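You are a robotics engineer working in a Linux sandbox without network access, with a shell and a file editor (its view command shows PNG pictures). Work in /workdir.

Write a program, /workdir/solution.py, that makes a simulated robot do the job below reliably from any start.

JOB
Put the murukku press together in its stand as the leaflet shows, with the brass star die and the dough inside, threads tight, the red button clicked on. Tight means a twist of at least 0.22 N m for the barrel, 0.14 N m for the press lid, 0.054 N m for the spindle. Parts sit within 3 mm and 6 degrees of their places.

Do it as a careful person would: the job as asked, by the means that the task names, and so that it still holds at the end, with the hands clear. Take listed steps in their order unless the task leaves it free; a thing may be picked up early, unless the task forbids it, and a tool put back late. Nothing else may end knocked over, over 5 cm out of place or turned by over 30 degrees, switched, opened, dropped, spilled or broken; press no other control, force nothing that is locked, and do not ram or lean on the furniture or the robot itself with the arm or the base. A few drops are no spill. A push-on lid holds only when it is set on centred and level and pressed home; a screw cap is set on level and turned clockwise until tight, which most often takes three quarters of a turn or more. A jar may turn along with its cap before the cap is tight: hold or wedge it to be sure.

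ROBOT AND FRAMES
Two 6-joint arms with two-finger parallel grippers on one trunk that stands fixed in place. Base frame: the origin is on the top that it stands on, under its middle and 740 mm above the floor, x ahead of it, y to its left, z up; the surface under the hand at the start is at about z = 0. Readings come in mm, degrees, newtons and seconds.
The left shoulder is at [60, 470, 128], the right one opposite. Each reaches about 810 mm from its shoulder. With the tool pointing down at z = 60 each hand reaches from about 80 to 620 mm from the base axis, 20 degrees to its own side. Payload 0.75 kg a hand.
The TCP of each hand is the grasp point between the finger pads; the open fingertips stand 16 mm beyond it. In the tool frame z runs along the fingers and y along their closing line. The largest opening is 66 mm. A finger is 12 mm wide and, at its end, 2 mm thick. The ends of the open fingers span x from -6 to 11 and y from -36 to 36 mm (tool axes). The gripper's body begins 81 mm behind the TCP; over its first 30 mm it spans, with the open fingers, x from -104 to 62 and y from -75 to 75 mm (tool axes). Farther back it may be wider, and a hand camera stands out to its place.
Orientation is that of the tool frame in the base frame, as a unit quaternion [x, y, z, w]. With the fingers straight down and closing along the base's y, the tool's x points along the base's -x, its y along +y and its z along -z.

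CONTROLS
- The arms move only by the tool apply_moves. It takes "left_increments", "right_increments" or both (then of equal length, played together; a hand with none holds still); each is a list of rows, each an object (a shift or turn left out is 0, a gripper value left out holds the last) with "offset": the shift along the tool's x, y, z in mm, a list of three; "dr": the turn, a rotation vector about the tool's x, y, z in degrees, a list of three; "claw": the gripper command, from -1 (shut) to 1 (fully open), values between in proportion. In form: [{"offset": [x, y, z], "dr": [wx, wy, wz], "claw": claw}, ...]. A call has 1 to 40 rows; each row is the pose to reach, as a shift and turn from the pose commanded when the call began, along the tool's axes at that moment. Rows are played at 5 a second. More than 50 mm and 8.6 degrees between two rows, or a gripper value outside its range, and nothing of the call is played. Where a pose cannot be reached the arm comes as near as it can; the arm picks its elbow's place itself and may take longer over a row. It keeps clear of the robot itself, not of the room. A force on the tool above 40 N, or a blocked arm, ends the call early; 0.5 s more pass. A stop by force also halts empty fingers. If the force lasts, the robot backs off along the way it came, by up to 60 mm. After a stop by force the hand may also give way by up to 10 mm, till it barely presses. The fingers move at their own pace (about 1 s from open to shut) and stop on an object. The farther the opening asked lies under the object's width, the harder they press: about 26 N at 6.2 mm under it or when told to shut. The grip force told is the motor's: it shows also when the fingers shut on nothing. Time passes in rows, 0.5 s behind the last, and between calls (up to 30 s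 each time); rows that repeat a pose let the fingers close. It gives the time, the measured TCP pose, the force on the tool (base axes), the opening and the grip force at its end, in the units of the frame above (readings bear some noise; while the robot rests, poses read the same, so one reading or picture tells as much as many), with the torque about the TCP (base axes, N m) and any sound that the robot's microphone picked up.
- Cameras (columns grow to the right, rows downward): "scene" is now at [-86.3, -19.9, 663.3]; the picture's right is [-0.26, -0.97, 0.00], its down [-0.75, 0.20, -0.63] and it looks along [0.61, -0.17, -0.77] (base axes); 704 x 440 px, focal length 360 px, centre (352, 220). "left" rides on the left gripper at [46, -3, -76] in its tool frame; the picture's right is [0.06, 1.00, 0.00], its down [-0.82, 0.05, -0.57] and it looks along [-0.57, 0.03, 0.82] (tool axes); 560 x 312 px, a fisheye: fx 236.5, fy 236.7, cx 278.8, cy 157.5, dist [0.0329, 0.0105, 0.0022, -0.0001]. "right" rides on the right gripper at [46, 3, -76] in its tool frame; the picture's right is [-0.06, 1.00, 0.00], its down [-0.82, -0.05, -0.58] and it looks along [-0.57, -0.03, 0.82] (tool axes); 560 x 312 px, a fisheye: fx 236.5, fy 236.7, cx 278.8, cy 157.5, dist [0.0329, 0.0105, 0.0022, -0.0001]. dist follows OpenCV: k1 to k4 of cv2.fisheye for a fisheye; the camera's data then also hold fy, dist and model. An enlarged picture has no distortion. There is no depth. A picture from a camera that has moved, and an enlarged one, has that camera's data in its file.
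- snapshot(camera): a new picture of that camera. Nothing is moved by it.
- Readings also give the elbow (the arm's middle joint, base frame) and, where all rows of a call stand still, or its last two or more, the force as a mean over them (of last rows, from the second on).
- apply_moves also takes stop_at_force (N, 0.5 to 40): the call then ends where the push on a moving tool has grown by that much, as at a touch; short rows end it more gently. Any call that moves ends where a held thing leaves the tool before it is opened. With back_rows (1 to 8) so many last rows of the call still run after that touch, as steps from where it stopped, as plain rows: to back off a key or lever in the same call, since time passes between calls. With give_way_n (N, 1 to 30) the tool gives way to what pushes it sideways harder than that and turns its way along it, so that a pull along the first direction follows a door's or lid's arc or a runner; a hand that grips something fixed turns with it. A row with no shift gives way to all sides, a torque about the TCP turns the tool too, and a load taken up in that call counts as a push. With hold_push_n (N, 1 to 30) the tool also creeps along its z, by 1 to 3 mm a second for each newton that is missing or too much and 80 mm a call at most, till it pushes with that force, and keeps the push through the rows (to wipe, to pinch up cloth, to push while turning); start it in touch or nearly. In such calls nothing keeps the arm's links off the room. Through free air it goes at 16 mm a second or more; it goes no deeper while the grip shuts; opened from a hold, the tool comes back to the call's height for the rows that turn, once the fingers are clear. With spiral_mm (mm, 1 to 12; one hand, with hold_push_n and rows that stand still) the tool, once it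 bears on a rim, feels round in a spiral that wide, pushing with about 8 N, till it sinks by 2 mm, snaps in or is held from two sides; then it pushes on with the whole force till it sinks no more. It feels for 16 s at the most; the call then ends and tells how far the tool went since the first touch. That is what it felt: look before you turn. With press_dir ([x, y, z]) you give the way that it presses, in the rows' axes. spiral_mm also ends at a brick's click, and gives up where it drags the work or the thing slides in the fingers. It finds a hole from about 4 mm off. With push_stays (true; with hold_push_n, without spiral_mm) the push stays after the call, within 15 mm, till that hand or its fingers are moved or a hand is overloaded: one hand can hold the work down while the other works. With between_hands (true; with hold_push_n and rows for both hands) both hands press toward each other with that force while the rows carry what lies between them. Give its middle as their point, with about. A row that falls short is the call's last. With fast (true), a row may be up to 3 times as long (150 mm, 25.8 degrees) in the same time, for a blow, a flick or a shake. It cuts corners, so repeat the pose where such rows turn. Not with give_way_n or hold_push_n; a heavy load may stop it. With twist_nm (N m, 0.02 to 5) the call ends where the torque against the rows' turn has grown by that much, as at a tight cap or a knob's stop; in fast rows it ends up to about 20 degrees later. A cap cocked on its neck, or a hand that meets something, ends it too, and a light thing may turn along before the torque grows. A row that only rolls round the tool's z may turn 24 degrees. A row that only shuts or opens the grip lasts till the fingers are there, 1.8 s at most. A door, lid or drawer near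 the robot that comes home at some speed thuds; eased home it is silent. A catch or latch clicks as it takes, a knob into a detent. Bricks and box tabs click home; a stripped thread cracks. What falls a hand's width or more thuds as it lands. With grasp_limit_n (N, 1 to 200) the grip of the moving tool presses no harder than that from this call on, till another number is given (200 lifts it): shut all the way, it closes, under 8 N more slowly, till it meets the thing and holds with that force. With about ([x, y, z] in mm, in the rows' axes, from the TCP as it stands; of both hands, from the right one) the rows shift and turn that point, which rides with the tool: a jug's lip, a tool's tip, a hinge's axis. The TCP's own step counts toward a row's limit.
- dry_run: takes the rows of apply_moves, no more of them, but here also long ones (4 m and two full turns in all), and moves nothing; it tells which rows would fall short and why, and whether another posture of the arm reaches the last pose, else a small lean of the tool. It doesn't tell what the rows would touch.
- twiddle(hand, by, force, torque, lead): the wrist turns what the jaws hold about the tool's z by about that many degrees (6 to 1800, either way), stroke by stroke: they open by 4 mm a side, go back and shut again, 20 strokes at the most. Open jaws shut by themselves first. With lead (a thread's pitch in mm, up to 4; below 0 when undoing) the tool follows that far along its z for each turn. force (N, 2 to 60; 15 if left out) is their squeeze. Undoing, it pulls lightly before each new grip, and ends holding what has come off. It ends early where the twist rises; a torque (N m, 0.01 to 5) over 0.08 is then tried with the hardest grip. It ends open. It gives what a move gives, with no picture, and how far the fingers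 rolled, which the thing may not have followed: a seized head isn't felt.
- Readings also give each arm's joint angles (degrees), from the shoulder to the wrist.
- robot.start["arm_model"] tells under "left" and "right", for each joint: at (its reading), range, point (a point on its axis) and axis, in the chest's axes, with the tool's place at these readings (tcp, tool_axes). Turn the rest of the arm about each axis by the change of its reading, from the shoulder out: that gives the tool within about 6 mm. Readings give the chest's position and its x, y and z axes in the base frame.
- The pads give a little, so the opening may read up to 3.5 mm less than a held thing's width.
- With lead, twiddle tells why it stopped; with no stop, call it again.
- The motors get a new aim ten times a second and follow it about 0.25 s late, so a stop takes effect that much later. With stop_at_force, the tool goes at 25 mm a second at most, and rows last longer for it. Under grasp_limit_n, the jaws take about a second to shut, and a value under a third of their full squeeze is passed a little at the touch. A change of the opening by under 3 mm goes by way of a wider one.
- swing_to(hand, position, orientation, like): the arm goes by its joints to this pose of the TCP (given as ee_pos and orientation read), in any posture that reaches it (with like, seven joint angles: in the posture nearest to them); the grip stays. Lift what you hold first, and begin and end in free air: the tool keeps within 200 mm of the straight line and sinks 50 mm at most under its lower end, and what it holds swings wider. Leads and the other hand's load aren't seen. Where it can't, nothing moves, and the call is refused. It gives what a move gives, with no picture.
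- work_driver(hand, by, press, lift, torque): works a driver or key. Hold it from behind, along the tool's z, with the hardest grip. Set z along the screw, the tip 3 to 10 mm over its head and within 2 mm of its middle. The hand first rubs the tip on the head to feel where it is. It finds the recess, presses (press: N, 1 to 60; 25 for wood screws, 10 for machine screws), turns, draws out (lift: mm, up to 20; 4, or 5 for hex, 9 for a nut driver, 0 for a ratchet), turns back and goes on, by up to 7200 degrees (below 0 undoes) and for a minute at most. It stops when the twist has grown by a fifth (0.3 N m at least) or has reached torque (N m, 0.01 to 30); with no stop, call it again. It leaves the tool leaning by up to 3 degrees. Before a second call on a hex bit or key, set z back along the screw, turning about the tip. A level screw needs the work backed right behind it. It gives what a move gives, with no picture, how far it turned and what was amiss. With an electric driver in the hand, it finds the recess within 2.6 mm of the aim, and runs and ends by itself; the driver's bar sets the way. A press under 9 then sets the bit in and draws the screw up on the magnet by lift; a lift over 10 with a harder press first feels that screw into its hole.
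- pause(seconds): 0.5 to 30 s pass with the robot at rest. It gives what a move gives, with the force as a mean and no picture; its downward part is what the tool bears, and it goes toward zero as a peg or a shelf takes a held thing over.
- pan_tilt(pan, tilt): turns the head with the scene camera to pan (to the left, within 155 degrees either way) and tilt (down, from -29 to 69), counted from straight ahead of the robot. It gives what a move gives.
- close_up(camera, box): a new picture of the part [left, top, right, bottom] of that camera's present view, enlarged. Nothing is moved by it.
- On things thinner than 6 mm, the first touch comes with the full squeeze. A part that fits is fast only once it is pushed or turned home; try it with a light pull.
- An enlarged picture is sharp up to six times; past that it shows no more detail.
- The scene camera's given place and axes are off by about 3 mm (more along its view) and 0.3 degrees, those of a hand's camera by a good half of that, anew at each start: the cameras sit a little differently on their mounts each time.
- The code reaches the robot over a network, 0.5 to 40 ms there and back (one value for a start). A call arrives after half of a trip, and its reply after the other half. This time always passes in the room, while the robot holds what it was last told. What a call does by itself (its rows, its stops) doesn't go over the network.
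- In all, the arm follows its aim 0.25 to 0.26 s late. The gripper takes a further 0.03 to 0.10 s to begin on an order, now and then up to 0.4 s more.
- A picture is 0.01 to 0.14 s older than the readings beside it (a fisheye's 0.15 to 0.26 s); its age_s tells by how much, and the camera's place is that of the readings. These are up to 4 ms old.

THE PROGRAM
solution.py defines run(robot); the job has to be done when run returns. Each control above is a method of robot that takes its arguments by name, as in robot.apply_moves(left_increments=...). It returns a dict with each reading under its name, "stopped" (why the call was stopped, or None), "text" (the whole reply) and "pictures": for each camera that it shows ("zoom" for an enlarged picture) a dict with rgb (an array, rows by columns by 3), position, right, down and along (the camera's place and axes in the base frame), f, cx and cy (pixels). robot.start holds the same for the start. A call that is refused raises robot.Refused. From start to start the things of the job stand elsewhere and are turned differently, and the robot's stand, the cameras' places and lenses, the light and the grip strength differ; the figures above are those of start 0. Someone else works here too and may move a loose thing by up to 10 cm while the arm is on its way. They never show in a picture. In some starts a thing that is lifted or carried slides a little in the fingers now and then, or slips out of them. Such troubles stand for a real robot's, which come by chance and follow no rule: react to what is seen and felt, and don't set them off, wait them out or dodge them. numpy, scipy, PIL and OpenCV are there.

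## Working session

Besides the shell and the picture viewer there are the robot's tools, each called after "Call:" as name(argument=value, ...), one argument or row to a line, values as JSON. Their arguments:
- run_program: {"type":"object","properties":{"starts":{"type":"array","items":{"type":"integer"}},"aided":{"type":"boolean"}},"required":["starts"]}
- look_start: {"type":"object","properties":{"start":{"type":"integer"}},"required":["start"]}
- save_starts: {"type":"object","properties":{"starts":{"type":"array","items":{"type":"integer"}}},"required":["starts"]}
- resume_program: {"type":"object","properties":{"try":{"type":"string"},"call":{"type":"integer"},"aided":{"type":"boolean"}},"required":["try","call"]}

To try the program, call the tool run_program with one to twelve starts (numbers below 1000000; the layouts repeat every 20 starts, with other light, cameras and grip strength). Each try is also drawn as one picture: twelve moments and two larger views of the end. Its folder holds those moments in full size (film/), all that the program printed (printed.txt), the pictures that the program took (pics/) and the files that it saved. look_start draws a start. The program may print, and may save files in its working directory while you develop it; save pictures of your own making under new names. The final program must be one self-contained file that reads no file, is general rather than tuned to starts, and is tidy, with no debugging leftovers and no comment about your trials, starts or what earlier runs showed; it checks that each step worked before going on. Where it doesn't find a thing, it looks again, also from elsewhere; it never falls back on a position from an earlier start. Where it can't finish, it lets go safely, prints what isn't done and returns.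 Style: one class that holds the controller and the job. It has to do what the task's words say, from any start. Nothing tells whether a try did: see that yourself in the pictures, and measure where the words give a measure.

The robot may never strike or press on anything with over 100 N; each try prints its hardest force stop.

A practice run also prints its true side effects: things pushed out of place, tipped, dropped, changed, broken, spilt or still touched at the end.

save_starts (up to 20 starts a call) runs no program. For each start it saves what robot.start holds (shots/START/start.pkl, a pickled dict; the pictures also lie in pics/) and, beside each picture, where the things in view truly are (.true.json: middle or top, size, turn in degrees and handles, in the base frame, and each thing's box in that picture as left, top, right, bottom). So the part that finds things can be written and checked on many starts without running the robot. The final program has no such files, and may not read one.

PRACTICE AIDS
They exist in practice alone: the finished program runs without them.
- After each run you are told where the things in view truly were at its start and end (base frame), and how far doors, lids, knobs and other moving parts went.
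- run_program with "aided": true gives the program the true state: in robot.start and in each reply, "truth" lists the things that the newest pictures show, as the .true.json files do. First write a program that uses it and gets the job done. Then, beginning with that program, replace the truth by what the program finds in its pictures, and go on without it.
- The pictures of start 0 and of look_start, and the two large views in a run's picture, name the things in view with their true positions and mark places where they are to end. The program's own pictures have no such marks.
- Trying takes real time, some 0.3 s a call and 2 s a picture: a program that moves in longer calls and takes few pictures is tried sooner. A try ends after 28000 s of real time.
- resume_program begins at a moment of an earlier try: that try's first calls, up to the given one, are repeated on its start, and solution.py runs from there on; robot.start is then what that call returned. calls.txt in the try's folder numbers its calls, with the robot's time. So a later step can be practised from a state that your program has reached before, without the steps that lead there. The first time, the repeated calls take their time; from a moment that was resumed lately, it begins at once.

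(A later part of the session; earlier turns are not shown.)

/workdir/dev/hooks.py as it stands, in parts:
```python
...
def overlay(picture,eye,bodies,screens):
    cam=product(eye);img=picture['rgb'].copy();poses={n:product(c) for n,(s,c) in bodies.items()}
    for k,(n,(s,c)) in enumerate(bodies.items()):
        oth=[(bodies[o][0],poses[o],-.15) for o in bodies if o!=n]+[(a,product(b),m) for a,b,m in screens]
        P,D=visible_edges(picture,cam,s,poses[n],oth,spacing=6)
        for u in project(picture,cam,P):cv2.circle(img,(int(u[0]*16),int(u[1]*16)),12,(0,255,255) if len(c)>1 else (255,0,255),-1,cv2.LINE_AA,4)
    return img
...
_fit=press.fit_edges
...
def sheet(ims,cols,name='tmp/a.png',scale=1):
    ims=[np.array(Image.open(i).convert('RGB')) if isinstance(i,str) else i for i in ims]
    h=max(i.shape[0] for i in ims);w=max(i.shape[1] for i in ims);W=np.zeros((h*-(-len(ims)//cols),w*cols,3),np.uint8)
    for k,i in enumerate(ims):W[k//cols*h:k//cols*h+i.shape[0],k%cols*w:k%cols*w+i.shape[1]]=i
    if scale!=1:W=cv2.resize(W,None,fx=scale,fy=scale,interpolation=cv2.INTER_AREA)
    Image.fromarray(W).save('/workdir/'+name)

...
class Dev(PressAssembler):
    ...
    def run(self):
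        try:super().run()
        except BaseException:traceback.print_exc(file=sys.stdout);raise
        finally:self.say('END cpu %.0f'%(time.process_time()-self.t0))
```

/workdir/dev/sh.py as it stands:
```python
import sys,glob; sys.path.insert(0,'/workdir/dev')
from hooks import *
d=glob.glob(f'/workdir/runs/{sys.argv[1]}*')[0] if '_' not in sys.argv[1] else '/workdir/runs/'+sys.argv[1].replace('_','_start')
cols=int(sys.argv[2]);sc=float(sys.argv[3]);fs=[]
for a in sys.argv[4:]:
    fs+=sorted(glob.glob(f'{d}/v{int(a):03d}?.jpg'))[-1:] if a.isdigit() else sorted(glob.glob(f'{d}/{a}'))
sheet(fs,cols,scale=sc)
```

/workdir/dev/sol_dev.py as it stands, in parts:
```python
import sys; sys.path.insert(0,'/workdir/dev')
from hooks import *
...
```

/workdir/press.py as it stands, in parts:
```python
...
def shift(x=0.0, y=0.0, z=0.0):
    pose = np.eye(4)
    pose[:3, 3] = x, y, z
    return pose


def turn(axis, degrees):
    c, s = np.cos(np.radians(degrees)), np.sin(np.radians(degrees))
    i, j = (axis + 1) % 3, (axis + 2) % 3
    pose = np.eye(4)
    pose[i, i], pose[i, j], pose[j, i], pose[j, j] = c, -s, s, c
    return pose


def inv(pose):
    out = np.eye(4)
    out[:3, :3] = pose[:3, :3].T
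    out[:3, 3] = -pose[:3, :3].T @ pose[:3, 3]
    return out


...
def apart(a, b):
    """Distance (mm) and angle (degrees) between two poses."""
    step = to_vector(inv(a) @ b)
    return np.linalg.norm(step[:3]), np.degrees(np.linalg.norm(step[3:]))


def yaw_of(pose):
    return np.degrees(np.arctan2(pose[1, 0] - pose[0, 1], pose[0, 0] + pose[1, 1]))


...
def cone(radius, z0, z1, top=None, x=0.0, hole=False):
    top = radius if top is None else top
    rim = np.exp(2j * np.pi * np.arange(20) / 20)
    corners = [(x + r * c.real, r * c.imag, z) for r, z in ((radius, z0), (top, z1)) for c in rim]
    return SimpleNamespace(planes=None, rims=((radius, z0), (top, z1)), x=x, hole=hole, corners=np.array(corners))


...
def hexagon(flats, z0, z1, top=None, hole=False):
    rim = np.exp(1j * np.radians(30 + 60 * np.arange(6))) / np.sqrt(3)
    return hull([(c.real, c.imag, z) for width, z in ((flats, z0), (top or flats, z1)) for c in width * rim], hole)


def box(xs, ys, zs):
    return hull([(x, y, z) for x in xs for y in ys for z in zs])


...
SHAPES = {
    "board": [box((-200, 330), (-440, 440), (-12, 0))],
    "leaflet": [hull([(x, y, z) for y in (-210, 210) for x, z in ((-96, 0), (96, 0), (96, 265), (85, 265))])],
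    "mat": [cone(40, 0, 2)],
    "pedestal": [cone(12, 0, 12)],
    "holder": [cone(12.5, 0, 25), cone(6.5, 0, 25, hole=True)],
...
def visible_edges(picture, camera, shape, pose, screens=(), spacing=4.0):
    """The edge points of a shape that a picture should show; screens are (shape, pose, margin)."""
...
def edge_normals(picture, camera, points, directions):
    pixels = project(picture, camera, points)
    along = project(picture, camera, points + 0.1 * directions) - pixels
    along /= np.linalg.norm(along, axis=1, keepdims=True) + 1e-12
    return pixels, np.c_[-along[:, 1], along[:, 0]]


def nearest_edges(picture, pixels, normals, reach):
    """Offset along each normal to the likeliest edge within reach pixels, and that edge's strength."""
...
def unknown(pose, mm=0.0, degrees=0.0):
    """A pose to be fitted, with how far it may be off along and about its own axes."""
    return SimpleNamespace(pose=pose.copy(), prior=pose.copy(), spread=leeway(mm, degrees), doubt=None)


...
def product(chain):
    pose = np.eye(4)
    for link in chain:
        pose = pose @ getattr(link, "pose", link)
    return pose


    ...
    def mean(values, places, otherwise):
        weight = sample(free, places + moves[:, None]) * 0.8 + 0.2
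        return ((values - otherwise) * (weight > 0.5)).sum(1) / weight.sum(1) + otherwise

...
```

```bash
cd /workdir; pkill -f mon.sh; awk 'NR%8==1' tmp/mon.txt; for s in 0 1 2 4 8 11 14 16 18; do echo "== $s $(stat -c %y runs/022_start$s/log.txt | cut -c12-19)"; grep -E "TROUBLE|FAILED|FLATS|END|look_round|Not done|put together|Traceback|Error" runs/022_start$s/log.txt | cut -c1-230; done
```

```text
== 0 23:32:09
c494 t810 v127 FLATS {'flats': (np.float64(0.4857142857142857), 105)} 24.6 T[395.0, 30.0] z[143.0, 237.0] y-57 t0
c502 t838 v129 TROUBLE Trouble('the right arm was stopped in row 4 (right hand): the force on the tool passed its limit at 42 N (the readings are from after the stop); the commanded pose is now the measured one') ['fit:1539', 'put
c700 t1079 v177 TROUBLE Trouble('the crank does not sit right') ['fit:1539', 'check:1532']
c721 t1124 v181 look_round crank None T[424.0, 10.0] z[207.0, 265.0] y-34 t7
c721 t1124 v181 TROUBLE Trouble('the crank is not where it was') ['fit:1539', 'put_in:1380', 'take:1288']
c748 t1171 v189 TROUBLE Trouble('the crank is not in sight') ['fit:1537', 'search:876']
c775 t1218 v197 TROUBLE Trouble('the crank is not in sight') ['fit:1537', 'search:876']
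c802 t1264 v205 TROUBLE Trouble('the crank is not in sight') ['fit:1537', 'search:876']
Not done: crank, button
c802 t1264 v205 END cpu 318
== 1 23:13:01
c420 t697 v111 FLATS {'flats': (np.float64(0.9375), 128)} 3.6 T[395.0, 80.0] z[143.0, 237.0] y-57 t0
c429 t720 v114 TROUBLE Trouble('the crank is not where it was') ['fit:1539', 'put_in:1380', 'take:1293', 'look:1030']
c447 t744 v118 TROUBLE Trouble('the crank is not where it was') ['fit:1539', 'put_in:1380', 'take:1293', 'look:1030']
c465 t767 v122 TROUBLE Trouble('the crank is not where it was') ['fit:1539', 'put_in:1380', 'take:1293', 'look:1030']
c483 t790 v126 TROUBLE Trouble('the crank is not where it was') ['fit:1539', 'put_in:1380', 'take:1293', 'look:1030']
c501 t813 v130 TROUBLE Trouble('the crank is not where it was') ['fit:1539', 'put_in:1380', 'take:1293', 'look:1030']
c519 t837 v134 TROUBLE Trouble('the crank is not where it was') ['fit:1539', 'put_in:1380', 'take:1293', 'look:1030']
Not done: crank, button
c519 t837 v134 END cpu 204
== 2 23:24:03
c274 t464 v78 TROUBLE Trouble('the lid is not where it was') ['fit:1541', 'screw:1475', 'look:1030']
c297 t502 v83 TROUBLE Trouble('the lid is not where it was') ['fit:1541', 'screw:1475', 'look:1030']
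c506 t870 v131 FLATS {'flats': (np.float64(0.875968992248062), 129)} 24.8 T[395.0, 80.0] z[143.0, 237.0] y-93 t0
The press is put together.
c667 t1070 v171 END cpu 256
== 4 23:24:43
c32 t46 v10 TROUBLE Trouble('the left arm was stopped in row 3 (left hand): the held thing left the tool; the commanded pose is now the measured one') ['fit:1539', 'put_in:1387', 'bring:1308', 'travel:1172', 'move:715', 'play:741'
c229 t342 v63 TROUBLE Trouble('the left arm was stopped in row 1 (left hand): the held thing left the tool; the commanded pose is now the measured one') ['fit:1539', 'put_in:1380', 'take:1292', 'move:715', 'play:741']
c249 t366 v70 TROUBLE Trouble('the left arm was stopped in row 2 (left hand): the held thing left the tool; the commanded pose is now the measured one') ['fit:1539', 'put_in:1387', 'bring:1308', 'travel:1172', 'move:715', 'play:74
c507 t818 v133 FLATS {'flats': (np.float64(0.8396946564885496), 131)} 27.1 T[395.0, 80.0] z[143.0, 237.0] y-92 t0
The press is put together.
c710 t1078 v186 END cpu 260
== 8 23:11:47
c420 t653 v109 TROUBLE Trouble("the spindle's thread has not caught") ['fit:1539', 'put_in:1393', 'start_thread:1426']
c469 t715 v123 TROUBLE Trouble('the spindle is not where it was') ['fit:1539', 'put_in:1380', 'take:1293', 'look:1030']
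c531 t787 v142 TROUBLE Trouble("the spindle's thread has not caught") ['fit:1539', 'put_in:1393', 'start_thread:1426']
Not done: spindle, crank, button
c531 t787 v142 END cpu 210
== 11 22:58:49
c125 t166 v36 TROUBLE Trouble('the barrel does not sit right') ['fit:1539', 'check:1532']
c156 t209 v45 TROUBLE Trouble('the barrel does not sit right') ['fit:1539', 'check:1532']
c193 t255 v56 TROUBLE Trouble('the barrel does not sit right') ['fit:1539', 'check:1532']
c242 t318 v72 TROUBLE Trouble('the barrel does not sit right') ['fit:1539', 'check:1532']
c273 t363 v81 TROUBLE Trouble('the barrel does not sit right') ['fit:1539', 'check:1532']
c331 t432 v98 TROUBLE Trouble('the barrel does not sit right') ['fit:1539', 'check:1532']
Not done: barrel, dough, piston, lid, spindle, crank, button
c331 t432 v98 END cpu 181
== 14 23:10:09
c262 t424 v70 TROUBLE Trouble('the lid is not where it was') ['fit:1541', 'screw:1468', 'look:1030']
c283 t461 v74 TROUBLE Trouble('the lid is not where it was') ['fit:1541', 'screw:1470', 'look:1030']
c412 t670 v103 TROUBLE Trouble('the spindle does not sit right') ['fit:1539', 'check:1532']
c466 t721 v116 TROUBLE Trouble('the right arm was stopped in row 3 (right hand): the force on the tool passed its limit at 40 N (the readings are from after the stop); the commanded pose is now the measured one') ['fit:1539', 'put
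Not done: spindle, crank, button
c473 t736 v117 END cpu 197
== 16 23:20:11
c431 t728 v117 FLATS {'flats': (np.float64(0.9285714285714286), 126)} 5.0 T[345.0, 30.0] z[143.0, 237.0] y-55 t0
c474 t792 v129 TROUBLE Trouble('the right arm was stopped in row 9 (right hand): the force on the tool passed its limit at 42 N (the readings are from after the stop); the commanded pose is now the measured one') ['fit:1539', 'put
c509 t846 v138 TROUBLE Trouble('the crank is not where it was') ['fit:1539', 'put_in:1380', 'take:1293', 'look:1030']
c636 t1001 v172 TROUBLE Trouble('the crank does not sit right') ['fit:1539', 'check:1532']
c666 t1045 v180 TROUBLE Trouble('the left arm was stopped in row 10 (left hand): the held thing left the tool; the commanded pose is now the measured one') ['fit:1539', 'put_in:1383', 'set_aside:1365', 'bring:1308', 'travel:1172',
Not done: crank, button
c666 t1045 v180 END cpu 266
== 18 23:42:33
c411 t712 v107 FLATS {'flats': (np.float64(0.9921875), 128)} 29.5 T[395.0, 80.0] z[143.0, 237.0] y-90 t0
c528 t870 v153 TROUBLE Trouble('the crank does not go into the spindle') ['fit:1539', 'put_in:1391', 'feed:1339']
c716 t1076 v203 TROUBLE Trouble('the crank does not go onto the hexagon') ['fit:1539', 'put_in:1395', 'seat_crank:1442']
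c861 t1235 v248 TROUBLE Trouble('the crank does not go into the spindle') ['fit:1539', 'put_in:1391', 'feed:1339']
c879 t1273 v252 look_round crank [314.1 117.2 11.8] tilt -0.0,0.0 yaw -136 T[249.0, 47.0] z[12.0, 59.0] y56 t0
c879 t1273 v252 TROUBLE Trouble('the crank is not where it was') ['fit:1539', 'put_in:1380', 'take:1288']
c885 t1296 v253 look_round crank [230.4 21.6 11.7] tilt -0.0,0.0 yaw 54 T[249.0, 47.0] z[12.0, 59.0] y56 t0
c885 t1296 v253 TROUBLE Trouble('the crank is not where it was') ['fit:1539', 'put_in:1380', 'take:1288']
The press is put together.
c957 t1396 v272 END cpu 388awk: fatal: cannot open file `tmp/mon.txt' for reading: No such file or directory
```

```bash
cd /workdir; for s in 2 4; do echo "== $s"; awk '/FLATS/,/END/' runs/022_start$s/log.txt | cut -c1-210; done
```

```text
== 2
c506 t870 v131 FLATS {'flats': (np.float64(0.875968992248062), 129)} 24.8 T[395.0, 80.0] z[143.0, 237.0] y-93 t0
c506 t870 v131 PLAN crank direct 6.25 right [ 50.  32.  51.  31.  57. -42.] pitch 50
c517 t896 v134 took F[-1.3, -0.1, -5.9] Mz-0.05 w21.5 [441.3 -359.9 46.4] tilt 0.2,0.9 yaw 91  crank:T[437.0, -326.0] z[44.0, 91.0] y93 t0
c536 t918 v138 fed F[1.8, 1.1, 3.0] Mz0.0 w21.5 [398.2 80.9 232.5] tilt -0.2,-0.1 yaw 85  crank:T[398.0, 114.0] z[230.0, 278.0] y85 t1
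c540 t923 v139   bear 3 F[-5.7, -7.6, 5.3] Mz0.03 w21.5 [398.8 83.5 229.3] tilt -0.4,-1.3 yaw 85 
c546 t929 v141   bear 3 F[0.0, 1.2, 8.9] Mz-0.02 w21.5 [398.9 83.5 229.0] tilt -0.2,-1.6 yaw 84 
c551 t934 v143   bear 3 F[-6.1, -7.9, 6.3] Mz-0.13 w21.3 [398.8 82.9 228.3] tilt 0.6,-1.5 yaw 92 
c559 t942 v145   bear 3 F[-2.5, -5.1, 6.2] Mz0.01 w21.3 [399.2 81.8 228.6] tilt -0.4,-0.6 yaw 77 
c567 t949 v147   bear 3 F[-1.0, -2.8, 6.0] Mz0.08 w21.2 [399.3 80.1 227.6] tilt -0.8,-0.4 yaw 84 
c577 t959 v149   bear 3 F[-4.3, -4.6, 5.4] Mz-0.01 w21.2 [398.7 80.2 227.5] tilt -0.2,-0.6 yaw 99 
c591 t973 v152   bear 3 F[-1.7, -1.4, 7.6] Mz0.03 w21.2 [397.8 82.2 228.6] tilt -0.0,-1.2 yaw 71 
c608 t990 v155   bear 3 F[-1.2, -3.5, 7.3] Mz-0.1 w21.3 [400.1 83.8 227.7] tilt 0.5,-1.6 yaw 105 
c622 t1007 v158   bear 3 F[-0.4, -1.5, 7.1] Mz0.14 w19.6 [401.0 81.5 221.3] tilt -0.5,-0.2 yaw 64 
c624 t1009 v159   bear 4 F[-1.8, -1.7, 7.9] Mz0.03 w19.6 [396.3 80.5 218.7] tilt 0.6,-0.5 yaw 65 
c625 t1010 v159   bear 6 F[-2.2, -3.0, 11.3] Mz0.1 w19.6 [398.3 81.8 217.9] tilt 0.8,-1.0 yaw 65 
c626 t1011 v159   bear 8 F[-1.7, -3.7, 13.9] Mz0.07 w19.6 [401.1 82.6 217.1] tilt 0.9,-1.5 yaw 64 
c628 t1013 v160   bear 0 F[-1.0, -2.1, 3.4] Mz0.01 w19.6 [397.3 80.7 216.7] tilt 1.4,-1.4 yaw 65 
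c632 t1016 v161 CHECK crank (array([-0.2, -0.3,  0.5]), np.float64(0.634546996851183)) T[403.0, 113.0] z[215.0, 263.0] y76 t1
c632 t1016 v161 PLAN button direct 5.24 right [58. 35. 40.  2. 65. -2.] pitch 40
c645 t1032 v166 took F[-1.8, 0.2, -4.5] Mz-0.01 w16.6 [315.3 -245.9 49.8] tilt -1.5,1.2 yaw 0  button:T[312.0, -243.0] z[46.0, 62.0] y-106 t0
c657 t1052 v169   bear 2 F[2.0, 4.4, 3.9] Mz-0.07 w16.6 [396.8 79.7 226.2] tilt 0.6,0.6 yaw -70 
c658 t1052 v170 fed F[2.0, 4.4, 3.9] Mz-0.07 w16.6 [397.7 80.4 227.5] tilt 0.5,0.2 yaw -70  button:T[394.0, 80.0] z[229.0, 245.0] y-176 t1
c659 t1054 v170   bear 3 F[-2.2, -0.7, 3.0] Mz-0.11 w16.6 [397.8 80.1 226.2] tilt 0.5,0.3 yaw -70 heard: snap
c660 t1055 v170   bear 0 F[-1.0, -0.9, 2.1] Mz0.01 w16.6 [398.1 79.9 226.2] tilt 0.5,0.4 yaw -70 
c664 t1058 v171 CHECK button (array([-0. ,  0.2, -1.7]), np.float64(1.3021258123084432)) T[394.0, 81.0] z[227.0, 243.0] y-176 t0
c664 t1058 v171 recover [(None, 65.8), (None, 31.8)]
The press is put together.
c667 t1070 v171 END cpu 256
== 4
c507 t818 v133 FLATS {'flats': (np.float64(0.8396946564885496), 131)} 27.1 T[395.0, 80.0] z[143.0, 237.0] y-92 t0
c507 t818 v133 PLAN crank RELAY 1.22 right [ 68.  31.  80.   2.  60. -13.] pitch 10
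c521 t853 v138 took F[-0.2, -0.6, -5.2] Mz-0.03 w19.7 [363.0 -47.7 43.9] tilt -6.0,-0.8 yaw -96  crank:T[360.0, -78.0] z[44.0, 93.0] y-97 t3
c527 t862 v140   bear 2 F[-1.8, -1.9, 6.7] Mz-0.05 w19.9 [214.5 65.9 12.7] tilt 0.2,-0.0 yaw -60 
c528 t864 v140   bear 0 F[-0.3, -0.1, 7.1] Mz-0.09 w19.9 [214.5 65.8 12.7] tilt 0.2,-0.1 yaw -60 
c532 t866 v141 PLAN crank direct 1.76 left [52. 18. 61. -7. 81. 19.] pitch 20
c542 t889 v144 took F[-0.8, 0.2, -4.6] Mz0.05 w21.5 [211.9 69.9 47.1] tilt 1.6,-3.1 yaw -57  crank:T[235.0, 40.0] z[45.0, 93.0] y-58 t1
c555 t904 v149 fed F[6.4, -8.1, 3.7] Mz-0.08 w21.5 [391.8 79.8 233.8] tilt -0.4,0.3 yaw -33  crank:T[423.0, 60.0] z[230.0, 284.0] y-34 t5
c569 t917 v151   bear 3 F[-3.2, 1.6, 10.8] Mz-0.04 w21.5 [393.0 79.4 229.7] tilt -0.9,0.7 yaw -33 
c575 t923 v153   bear 3 F[-4.4, 4.9, 9.4] Mz-0.02 w21.5 [392.5 79.8 228.9] tilt -1.0,0.8 yaw -33 
c581 t929 v155   bear 3 F[-2.8, 2.6, 10.6] Mz-0.07 w21.2 [393.3 81.2 229.1] tilt -1.2,0.6 yaw -26 
c597 t944 v158   bear 3 F[-2.3, 4.4, 5.6] Mz0.11 w20.5 [395.2 79.3 226.9] tilt -0.8,0.4 yaw -40 
c610 t957 v161   bear 3 F[-1.0, 2.5, 6.2] Mz-0.09 w19.9 [395.2 79.9 227.1] tilt -0.7,0.6 yaw -33 
c625 t970 v164   bear 3 F[-4.4, 5.0, 5.2] Mz-0.09 w19.8 [394.5 79.2 226.5] tilt -0.6,0.3 yaw -19 
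c637 t983 v167   bear 3 F[-4.7, 3.0, 5.5] Mz0.1 w19.8 [394.1 79.1 227.3] tilt -0.5,0.3 yaw -47 
c647 t996 v170   bear 3 F[-1.2, -1.2, 3.1] Mz0.01 w19.8 [395.4 80.6 219.1] tilt -0.4,-0.4 yaw -12 
c649 t998 v171   bear 4 F[-2.8, 1.2, 6.5] Mz0.1 w19.8 [393.5 80.6 214.9] tilt 0.8,-2.0 yaw -12 
c650 t999 v171   bear 6 F[-1.7, 0.4, 10.4] Mz0.05 w19.8 [395.1 79.7 214.8] tilt 0.3,-2.5 yaw -12 
c651 t1000 v171   bear 8 F[-1.2, 0.6, 14.0] Mz-0.09 w19.8 [396.9 78.6 214.7] tilt -0.6,-3.0 yaw -13 
c653 t1003 v172   bear 0 F[-1.5, 1.4, 5.9] Mz-0.07 w19.8 [397.6 77.2 214.9] tilt -0.1,-3.8 yaw -14 
c657 t1006 v173 CHECK crank (array([-2.1, -0.1,  0.9]), np.float64(2.204616632493999)) T[427.0, 70.0] z[214.0, 262.0] y-17 t1
c666 t1016 v174 survey cpu 247 stand [392.8 80.8 12.0] tilt 0.0,-0.0 yaw 30 T[396.0, 80.0] z[12.0, 40.0] y-90 t0 | button [ 463. -194.   12.]
c666 t1016 v174 PLAN button direct 4.68 right [59. 34. 41.  1. 64. -2.] pitch 40
c683 t1037 v181 took F[-1.4, -1.0, -4.8] Mz-0.05 w16.8 [456.9 -196.1 38.0] tilt 1.2,1.8 yaw 0  button:T[460.0, -196.0] z[38.0, 54.0] y176 t1
c693 t1052 v183   bear 2 F[-1.2, -2.6, 3.0] Mz0.06 w16.8 [391.8 79.6 227.5] tilt 0.2,0.7 yaw -60 heard: snap
c694 t1052 v184 fed F[-1.2, -2.6, 3.0] Mz0.06 w16.8 [392.5 80.7 225.7] tilt -0.2,0.3 yaw -59 heard: snap button:T[394.0, 78.0] z[227.0, 243.0] y115 t0
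c695 t1054 v184   bear 3 F[4.6, 7.1, 10.6] Mz0.02 w16.8 [392.6 81.2 225.6] tilt -0.3,0.2 yaw -59 
c696 t1055 v184   bear 5 F[-3.0, -6.5, 7.4] Mz0.06 w16.8 [392.8 81.6 225.5] tilt -0.3,0.1 yaw -59 
c697 t1056 v184   bear 7 F[0.4, -1.3, 13.7] Mz0.03 w16.8 [392.9 81.8 225.5] tilt -0.3,0.1 yaw -59 
c698 t1057 v184   bear 9 F[-4.7, -8.9, 11.7] Mz0.06 w16.8 [393.0 82.1 225.5] tilt -0.3,0.2 yaw -59 
c699 t1059 v184   bear 11 F[-0.7, -2.2, 19.8] Mz0.03 w16.8 [393.0 82.4 225.3] tilt -0.3,0.1 yaw -59 
c700 t1060 v184   bear 13 F[0.0, -1.6, 23.6] Mz0.09 w16.8 [393.3 82.5 224.5] tilt -0.3,0.1 yaw -59 
c701 t1061 v184   bear 15 F[-1.4, -3.5, 27.0] Mz0.05 w16.8 [393.6 83.3 224.6] tilt -0.3,-0.1 yaw -59 
c703 t1064 v185   bear 0 F[4.5, 7.6, 9.8] Mz0.04 w16.8 [393.1 80.8 225.7] tilt 0.6,1.3 yaw -60 
c707 t1066 v186 CHECK button (array([ 0.1,  0.3, -1.1]), np.float64(0.8764713919491045)) T[395.0, 80.0] z[227.0, 243.0] y117 t0
c707 t1066 v186 recover [(None, 65.5), (None, 31.8)]
The press is put together.
c710 t1078 v186 END cpu 260
```

```bash
cd /workdir; python3 - <<'E'
import sys;sys.path.insert(0,'dev')
from hooks import *
im=Image.open('runs/022_start2/film.png');print(im.size)
import glob;print(sorted(glob.glob('runs/022_start2/film/*')))
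E
```

```text
(1280, 1000)
['runs/022_start2/film/00_0s.png', 'runs/022_start2/film/01_48s.png', 'runs/022_start2/film/02_83s.png', 'runs/022_start2/film/03_115s.png', 'runs/022_start2/film/04_175s.png', 'runs/022_start2/film/05_270s.png', 'runs/022_start2/film/06_376s.png', 'runs/022_start2/film/07_504s.png', 'runs/022_start2/film/08_682s.png', 'runs/022_start2/film/09_807s.png', 'runs/022_start2/film/10_944s.png', 'runs/022_start2/film/11_1070s.png']
```

View /workdir/runs/022_start2/film.png

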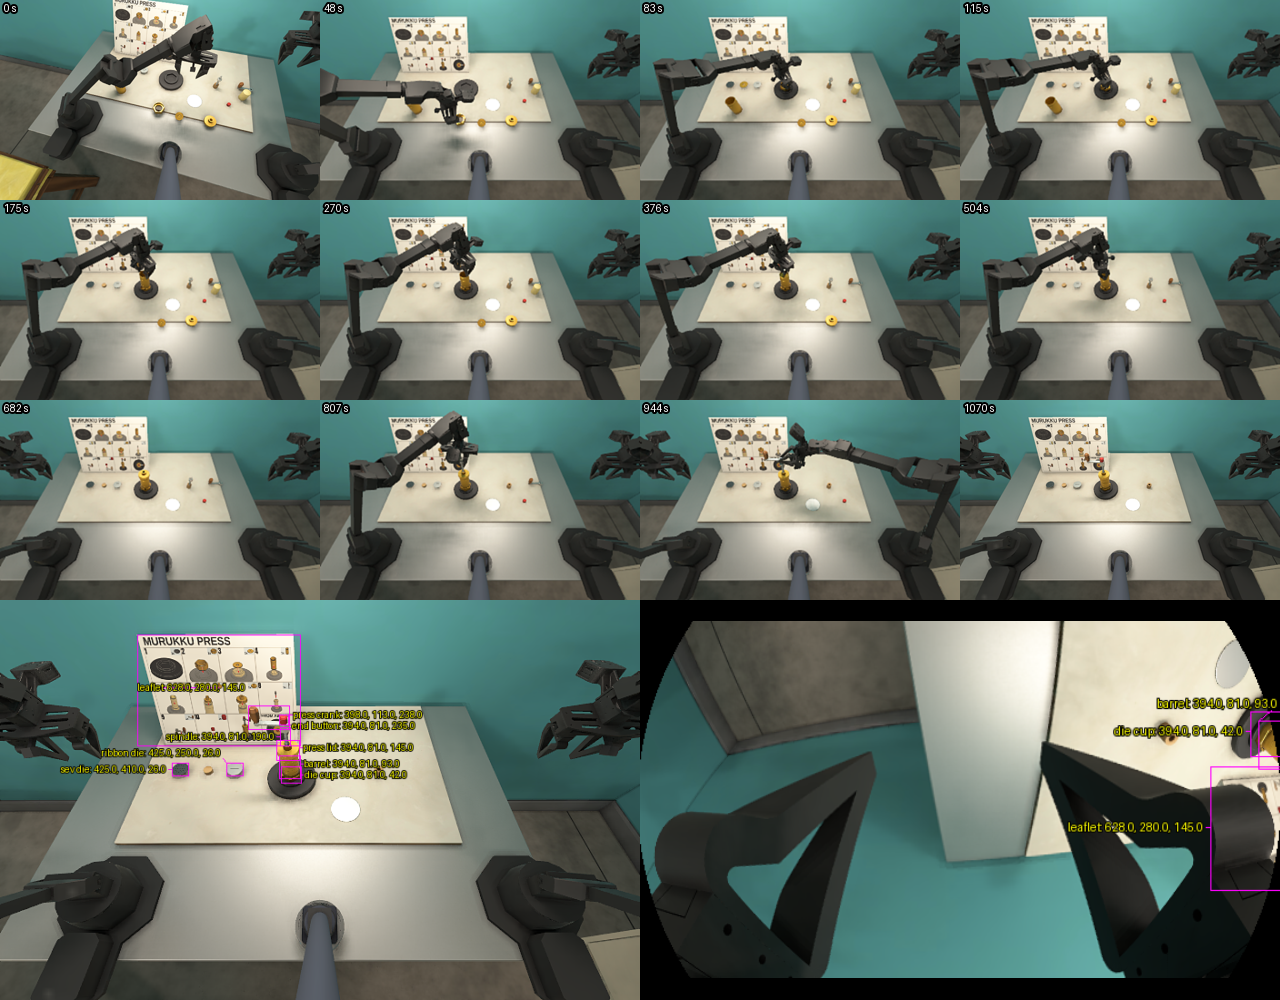

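```bash
cd /workdir; awk '/^v13[2-9] |^v1[45][0-9] |^v16[01] /' runs/022_start2/looks.txt | cut -c1-200; python3 dev/sh.py 022_2 4 0.7 134 136 138 139 141 145 159 160
```

```text
v132 c511 r crank dH [-0.8 -1.9 -0.9] 0.6d crank:0.82/587 rest 0.75 [441.7 -360.9 14.2] tilt 0.1,1.1 yaw 91 T[438.0, -326.0] z[12.0, 59.0] y91 t0
v133 c513 r crank dH [-0.6 -1.6  0.6] 0.2d crank:0.90/403 rest 0.77 [441.7 -360.9 14.2] tilt 0.1,1.1 yaw 91 T[438.0, -326.0] z[12.0, 59.0] y91 t0
v134 c515 r crank dH [-0.8 -0.5 -0.7] 0.2d crank:0.88/465 rest 0.84 [441.7 -360.9 14.2] tilt 0.1,1.1 yaw 91 T[438.0, -326.0] z[12.0, 59.0] y91 t0
v135 c520 r spindle dH [-0.2 -0.2  0.6] 0.3d spindle:0.93/460 crank:0.79/608 rest 0.98 held [393.7 82.1 250.8] tilt -0.0,4.1 yaw 88 T[392.0, 117.0] z[244.0, 296.0] y88 t4
v136 c527 r spindle dH [-0.1  0.3 -0.5] 0.2d spindle:0.93/418 crank:0.88/349 rest 0.94 held [398.0 80.2 238.3] tilt -0.0,0.9 yaw 85 T[398.0, 114.0] z[236.0, 284.0] y85 t0
v137 c534 r spindle dH [-0.4 -0.   0.2] 0.2d spindle:0.95/418 crank:0.89/350 rest 0.92 held [397.8 79.6 241.8] tilt -0.1,0.1 yaw 85 T[398.0, 113.0] z[240.0, 287.0] y85 t0
v138 c536 r spindle dH [-0.1 -0.2  0.7] 0.1d spindle:0.95/444 crank:0.88/351 rest 0.95 held [398.2 80.9 232.5] tilt -0.2,-0.1 yaw 85 T[398.0, 114.0] z[230.0, 278.0] y85 t1
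v139 c538 r spindle dH [ 0.  -0.3 -0.5] 0.1d spindle:0.93/432 crank:0.88/351 rest 0.98 held [398.0 80.7 229.1] tilt -0.0,-0.1 yaw 85 T[398.0, 114.0] z[227.0, 275.0] y85 t1
v140 c541 r spindle dH [-0.4 -1.3 -0.6] 0.2d spindle:0.95/435 crank:0.88/294 rest 0.98 held [398.4 81.9 228.8] tilt 0.1,1.0 yaw 85 T[398.0, 117.0] z[226.0, 274.0] y85 t1
v141 c544 r spindle dH [-0.2  0.   0. ] 0.1d spindle:0.95/430 crank:0.80/257 rest 0.97 held [398.2 80.6 229.0] tilt 0.1,0.7 yaw 84 T[399.0, 116.0] z[227.0, 274.0] y85 t0
v142 c547 r spindle dH [-0.3 -1.4 -0.3] 0.2d spindle:0.97/434 crank:0.76/116 rest 0.99 held [398.3 81.6 228.6] tilt 0.7,2.5 yaw 85 T[399.0, 119.0] z[226.0, 274.0] y86 t1
v143 c549 r spindle dH [-0.1  0.1 -0.4] 0.2d spindle:0.96/431 crank:0.83/121 rest 0.99 held [398.6 80.5 228.7] tilt -0.3,0.3 yaw 92 T[395.0, 116.0] z[227.0, 276.0] y92 t2
v144 c552 r spindle dH [-0.1 -0.9 -0.1] 0.2d spindle:0.96/431 crank:0.90/110 rest 0.99 held [398.7 81.8 228.4] tilt 0.0,-1.0 yaw 92 T[394.0, 119.0] z[225.0, 275.0] y94 t1
v145 c557 r spindle dH [-0.5  0.1  0.2] 0.5d spindle:0.97/430 crank:0.90/114 rest 0.99 held [397.0 80.7 229.0] tilt 0.1,0.2 yaw 78 T[401.0, 116.0] z[224.0, 275.0] y79 t2
v146 c560 r spindle dH [-2.2 -0.1 -0.4] 0.2d spindle:0.97/432 crank:0.98/191 rest 0.98 held [396.7 81.5 228.5] tilt 0.3,2.1 yaw 78 T[403.0, 116.0] z[225.0, 274.0] y79 t2
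v147 c565 r spindle dH [ 0.6  0.1 -0.3] 0.2d spindle:0.97/429 crank:0.93/215 rest 0.00 held [398.5 80.4 228.5] tilt 0.4,2.1 yaw 86 T[399.0, 115.0] z[227.0, 276.0] y86 t1
v148 c568 r spindle dH [-0.6  0.9  0.2] 0.1d spindle:0.98/449 crank:0.82/236 rest 0.00 held [398.4 80.7 227.3] tilt 1.6,-1.3 yaw 83 T[399.0, 115.0] z[226.0, 274.0] y86 t1
v149 c575 r spindle dH [-0.1 -1.4 -0.4] 0.1d spindle:0.96/440 crank:0.80/209 rest 0.00 held [398.5 80.9 230.6] tilt 0.5,-1.7 yaw 97 T[388.0, 116.0] z[228.0, 278.0] y102 t3
v150 c578 r spindle dH [-0.1  0.2 -0.1] 0.1d spindle:0.98/429 crank:0.77/210 rest 0.00 held [398.7 80.4 227.3] tilt -0.6,-0.8 yaw 98 T[387.0, 116.0] z[223.0, 275.0] y103 t4
v151 c582 r spindle dH [-0.4 -0.2 -0.7] 0.1d spindle:0.98/434 crank:0.95/248 rest 0.00 held [397.1 79.6 228.6] tilt -1.5,1.2 yaw 70 T[403.0, 116.0] z[223.0, 276.0] y76 t4
v152 c589 r spindle dH [-0.7 -0.   1. ] 0.5d spindle:0.99/432 crank:0.95/252 rest 0.00 held [396.9 79.9 229.5] tilt -0.5,0.3 yaw 70 T[404.0, 116.0] z[224.0, 275.0] y76 t3
v153 c592 r spindle dH [-0.2 -2.  -1. ] 0.2d spindle:0.97/458 crank:0.81/273 rest 0.00 held [397.4 80.0 227.3] tilt 1.4,-2.3 yaw 69 T[404.0, 118.0] z[224.0, 275.0] y77 t2
v154 c599 r spindle dH [ 0.3 -1.  -0.7] 0.1d spindle:0.98/432 crank:0.81/226 rest 0.00 held [398.9 79.1 227.8] tilt 0.6,0.3 yaw 106 T[382.0, 115.0] z[222.0, 275.0] y113 t4
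v155 c606 r spindle dH [ 1.2 -1.2 -0.1] 0.3d spindle:0.98/445 crank:0.83/271 rest 0.99 held [398.2 78.8 231.5] tilt 0.2,-0.2 yaw 106 T[380.0, 116.0] z[226.0, 279.0] y113 t4
v156 c609 r spindle dH [-1.4 -3.1 -0.8] 0.4d spindle:0.98/456 crank:0.82/269 rest 0.00 held [398.9 80.4 227.3] tilt -0.8,-1.9 yaw 105 T[381.0, 120.0] z[221.0, 275.0] y114 t5
v157 c616 r spindle dH [-0.9 -0.4 -0.2] 0.1d spindle:0.98/436 crank:0.95/174 rest 0.00 held [394.2 75.9 229.9] tilt -4.9,2.2 yaw 63 T[399.0, 119.0] z[212.0, 276.0] y86 t12
v158 c620 r spindle dH [-1.6 -3.6 -0.2] 0.7d spindle:0.94/438 crank:0.93/247 rest 0.00 held [394.7 78.4 228.6] tilt 0.6,0.5 yaw 64 T[402.0, 124.0] z[212.0, 276.0] y87 t13
v159 c623 r spindle dH [-5.1 -1.7 -2.3] 0.9d spindle:0.78/391 crank:0.90/217 rest 0.00 held [395.6 80.0 218.9] tilt 0.7,-0.2 yaw 65 T[407.0, 126.0] z[206.0, 268.0] y88 t12
v160 c627 r spindle dH [-4.4 -1.9 -0.6] 0.8d spindle:0.77/411 crank:0.78/267 rest 0.00 held [396.7 80.7 216.5] tilt 1.3,-1.3 yaw 65 T[413.0, 128.0] z[206.0, 267.0] y87 t11
v161 c632 r crank dH [ 3.9  4.  -0.7] 1.0d crank:0.61/466 rest 0.76 [397.6 80.2 215.6] tilt 0.3,0.6 yaw 63 T[403.0, 113.0] z[215.0, 263.0] y76 t1
```

View /workdir/tmp/a.png

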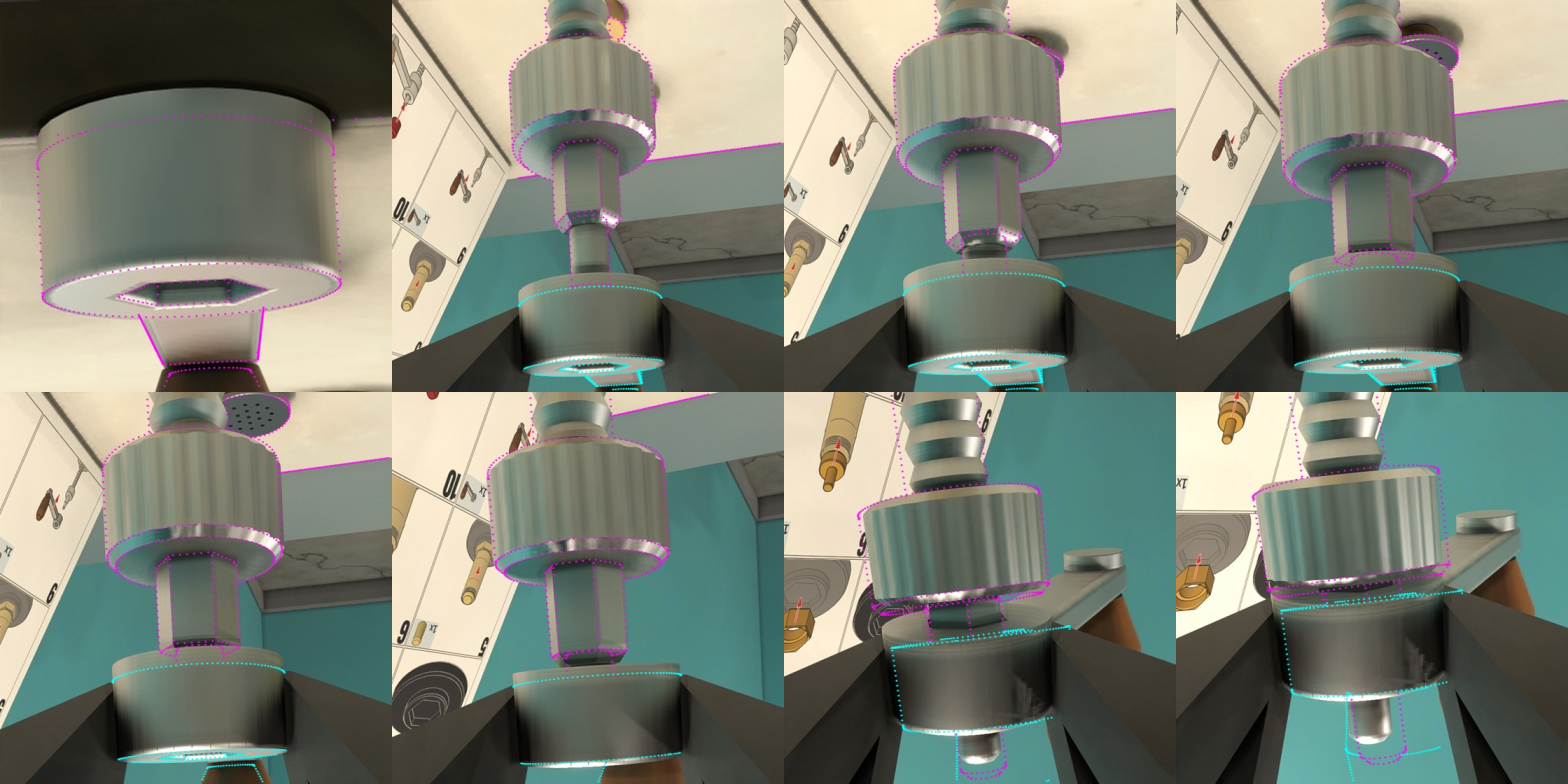

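```bash
cd /workdir; cat > dev/rp.py <<'E'
"""replay stored looks"""
import sys,glob; sys.path.insert(0,'/workdir/dev')
from hooks import *
def load(run,n):
    return pickle.load(open(f'/workdir/runs/{run.replace("_","_start")}/v{n:03d}.pkl','rb'))
def raw(run,n,k=-1):return load(run,n)[0][k]['rgb']
E
python3 - <<'E'
import sys;sys.path.insert(0,'/workdir/dev')
from rp import *
sheet([raw('022_2',161),raw('022_2',167),raw('022_2',169),raw('022_4',173),raw('022_2',132),raw('022_2',135)],3)
E
```

```text
(no output)
```

View /workdir/tmp/a.png

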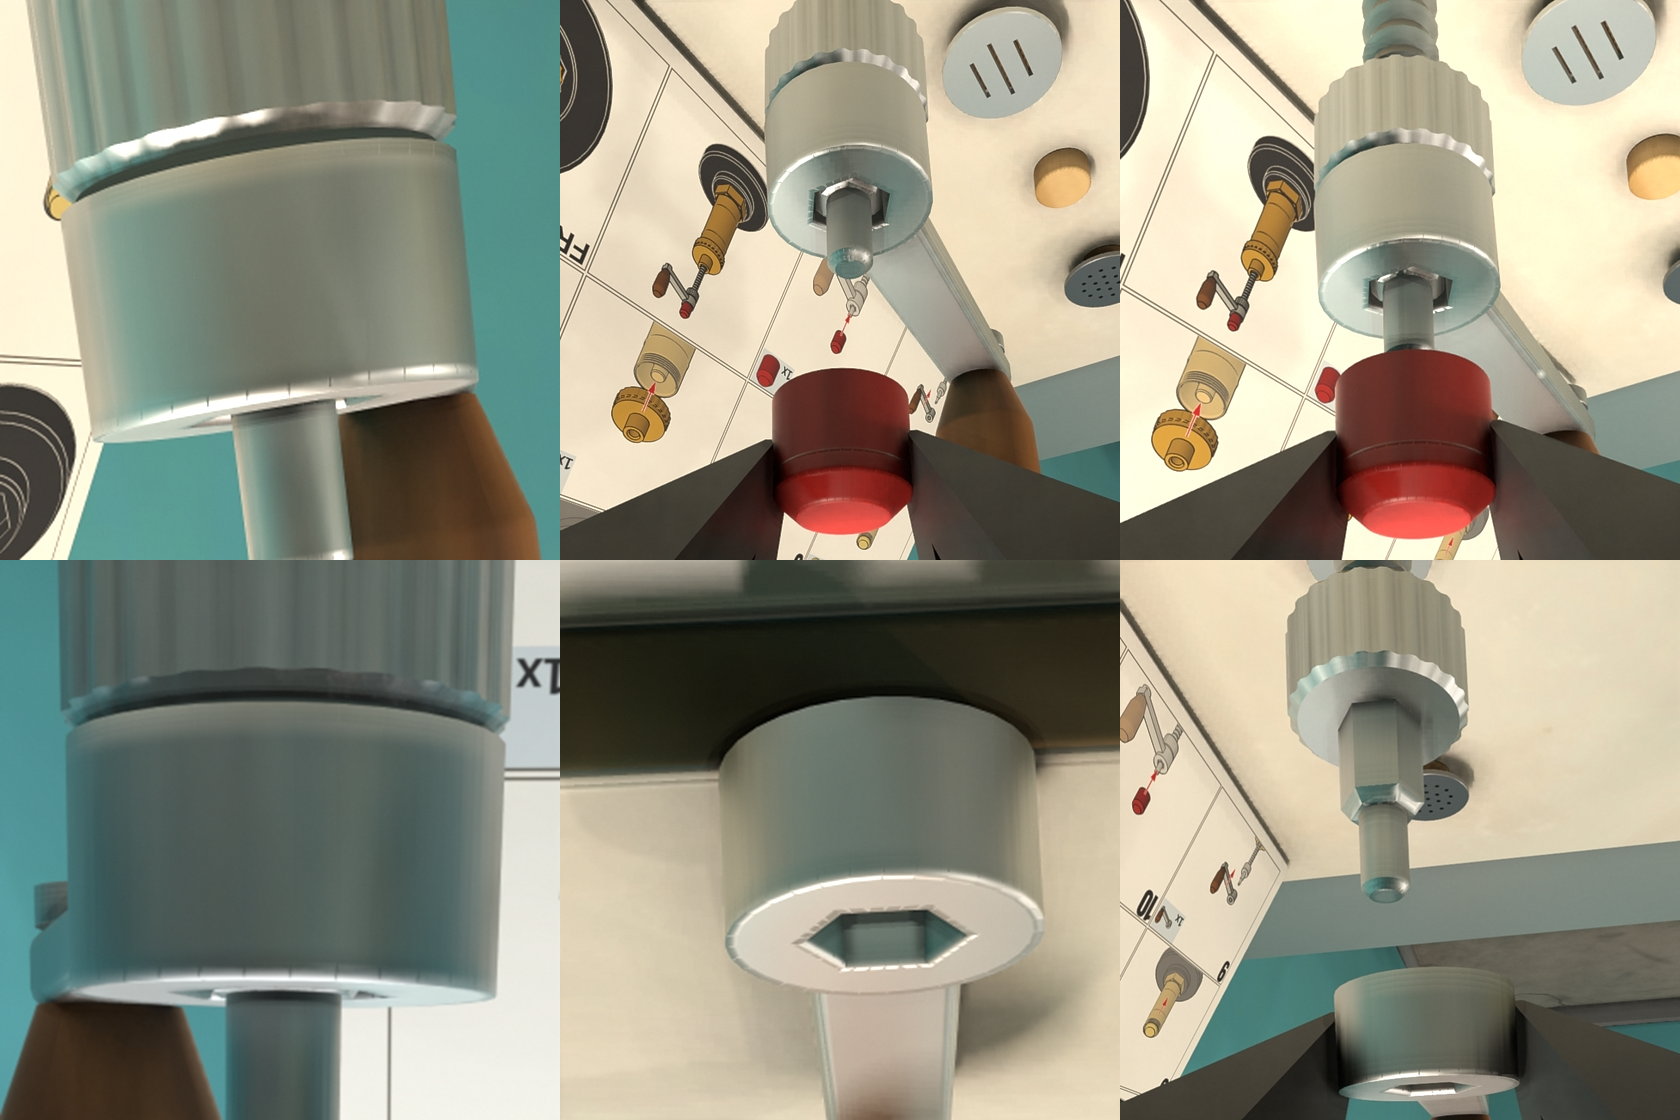

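```bash
cd /workdir; cat > dev/fitshape.py <<'E'
from rp import *
def cost(pic,cam,bodies,screens,reach=0.7):
    poses={n:product(c) for n,(s,c) in bodies.items()};tot=[]
    for n,(s,c) in bodies.items():
        oth=[(bodies[o][0],poses[o],-.15) for o in bodies if o!=n]+[(a,product(b),m) for a,b,m in screens]
        P,D=visible_edges(pic,cam,s,poses[n],oth,spacing=5)
        if len(P)<5:continue
        sc=pic['f']/np.linalg.norm(P-cam[:3,3],axis=1).mean();u,N=edge_normals(pic,cam,P,D);o,st=nearest_edges(pic,u,N,max(2,reach*sc))
        e=np.where(st>0,np.minimum(np.abs(o/sc),.3),.3);tot.append(e)
    return np.concatenate(tot).mean()
def descend(views,build,par,steps,rounds=2):
    """views: (pic,cam,{name:chain},screens)"""
    def total(p):
        S=build(p);t=0
        for pic,cam,chains,screens in views:
            B={n:(S[n],c) for n,c in chains.items()};_fit([pic],[cam],B,screens,(1,.6,.4,.4));t+=cost(pic,cam,B,screens)
        return t/len(views)
    total(par);best=total(par);print('start',best)
    for r in range(rounds):
        for k,d in steps.items():
            for sgn in(1,-1):
                moved=False
                while True:
                    q=dict(par);q[k]=round(q[k]+sgn*d,3);c=total(q)
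                    if c<best-1e-4:best,par,moved=c,q,True
                    else:break
                if moved:break
            total(par)
        print(r,round(best,4),par,flush=True)
    return par
from hooks import _fit
E
cat > tmp/f1.py <<'E'
import sys;sys.path.insert(0,'/workdir/dev')
from fitshape import *
def build(p):
    g=SimpleNamespace(**p)
    return {'spindle':[cone(5,0,60),cone(g.cr,g.c0,g.c1),cone(g.cr,g.c1,72,g.cr2),hexagon(g.hf,72,g.h1),hexagon(g.hf,g.h1,84,g.hf2),cone(g.pr,84,g.p1),cone(g.pr,g.p1,g.p2,2)],
     'crank':[cone(11,g.u0,g.u1),box((10,g.ax),(-g.aw,g.aw),(g.a0,g.a1)),*SHAPES['crank'][2:6],hexagon(g.sf,0,g.u1,hole=True)]}
par=dict(cr=11.3,c0=60,c1=71,cr2=10.2,hf=9,h1=82.8,hf2=7,pr=3,p1=93,p2=94,u0=.3,u1=11.9,ax=70,aw=6,a0=4,a1=8,sf=10.2)
views=[]
for run,ns,seated in(('022_2',(135,136,137),0),('022_4',(145,146),0),('022_2',(161,167,168,169),1),('022_4',(173,182,183),1),('022_18',(268,269),1)):
    for n in ns:
        pics,cam,poses,screens=load(run,n);screens=[(s,[P],m) for s,P,m in screens[1:]]
        if 'button' in poses and apart(poses['button'],poses['spindle'])[0]<150:screens.append((SHAPES['button'],[poses['button']],1.))
        sp=unknown(poses['spindle']@shift(0,0,80),3,(3,3,6))
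        if seated:ch={'spindle':[sp,shift(0,0,-80)],'crank':[sp,unknown(shift(0,0,-8)@turn(2,yaw_of(inv(poses['spindle'])@poses['crank'])),(.2,.2,.1),(1,1,12))]}
        else:ch={'spindle':[sp,shift(0,0,-80)],'crank':[unknown(poses['crank']@shift(0,0,-1.5),3,3)]}
        for _ in range(2):_fit([pics[-1]],[cam],{k:(build(par)[k],c) for k,c in ch.items()},screens,(3,2,2,1.5,1,1))
        views.append((pics[-1],cam,ch,screens))
par=descend(views,build,par,dict(cr=.1,c0=.3,c1=.2,cr2=.2,hf=.15,h1=.2,hf2=.3,pr=.05,p1=.3,p2=.3,u0=.2,u1=.2,aw=.3,a0=.4,a1=.4,sf=.3))
S=build(par);sheet([overlay(p,[c],{n:(S[n],x) for n,x in ch.items()},sc) for p,c,ch,sc in views[:12]],4,scale=.7)
E
time python3 tmp/f1.py
```

```text
Traceback (most recent call last):
  File "/workdir/tmp/f1.py", line 16, in <module>
    for _ in range(2):_fit([pics[-1]],[cam],{k:(build(par)[k],c) for k,c in ch.items()},screens,(3,2,2,1.5,1,1))
                      ^^^^
NameError: name '_fit' is not defined

real	0m1.209s
user	0m1.023s
sys	0m0.112s
```

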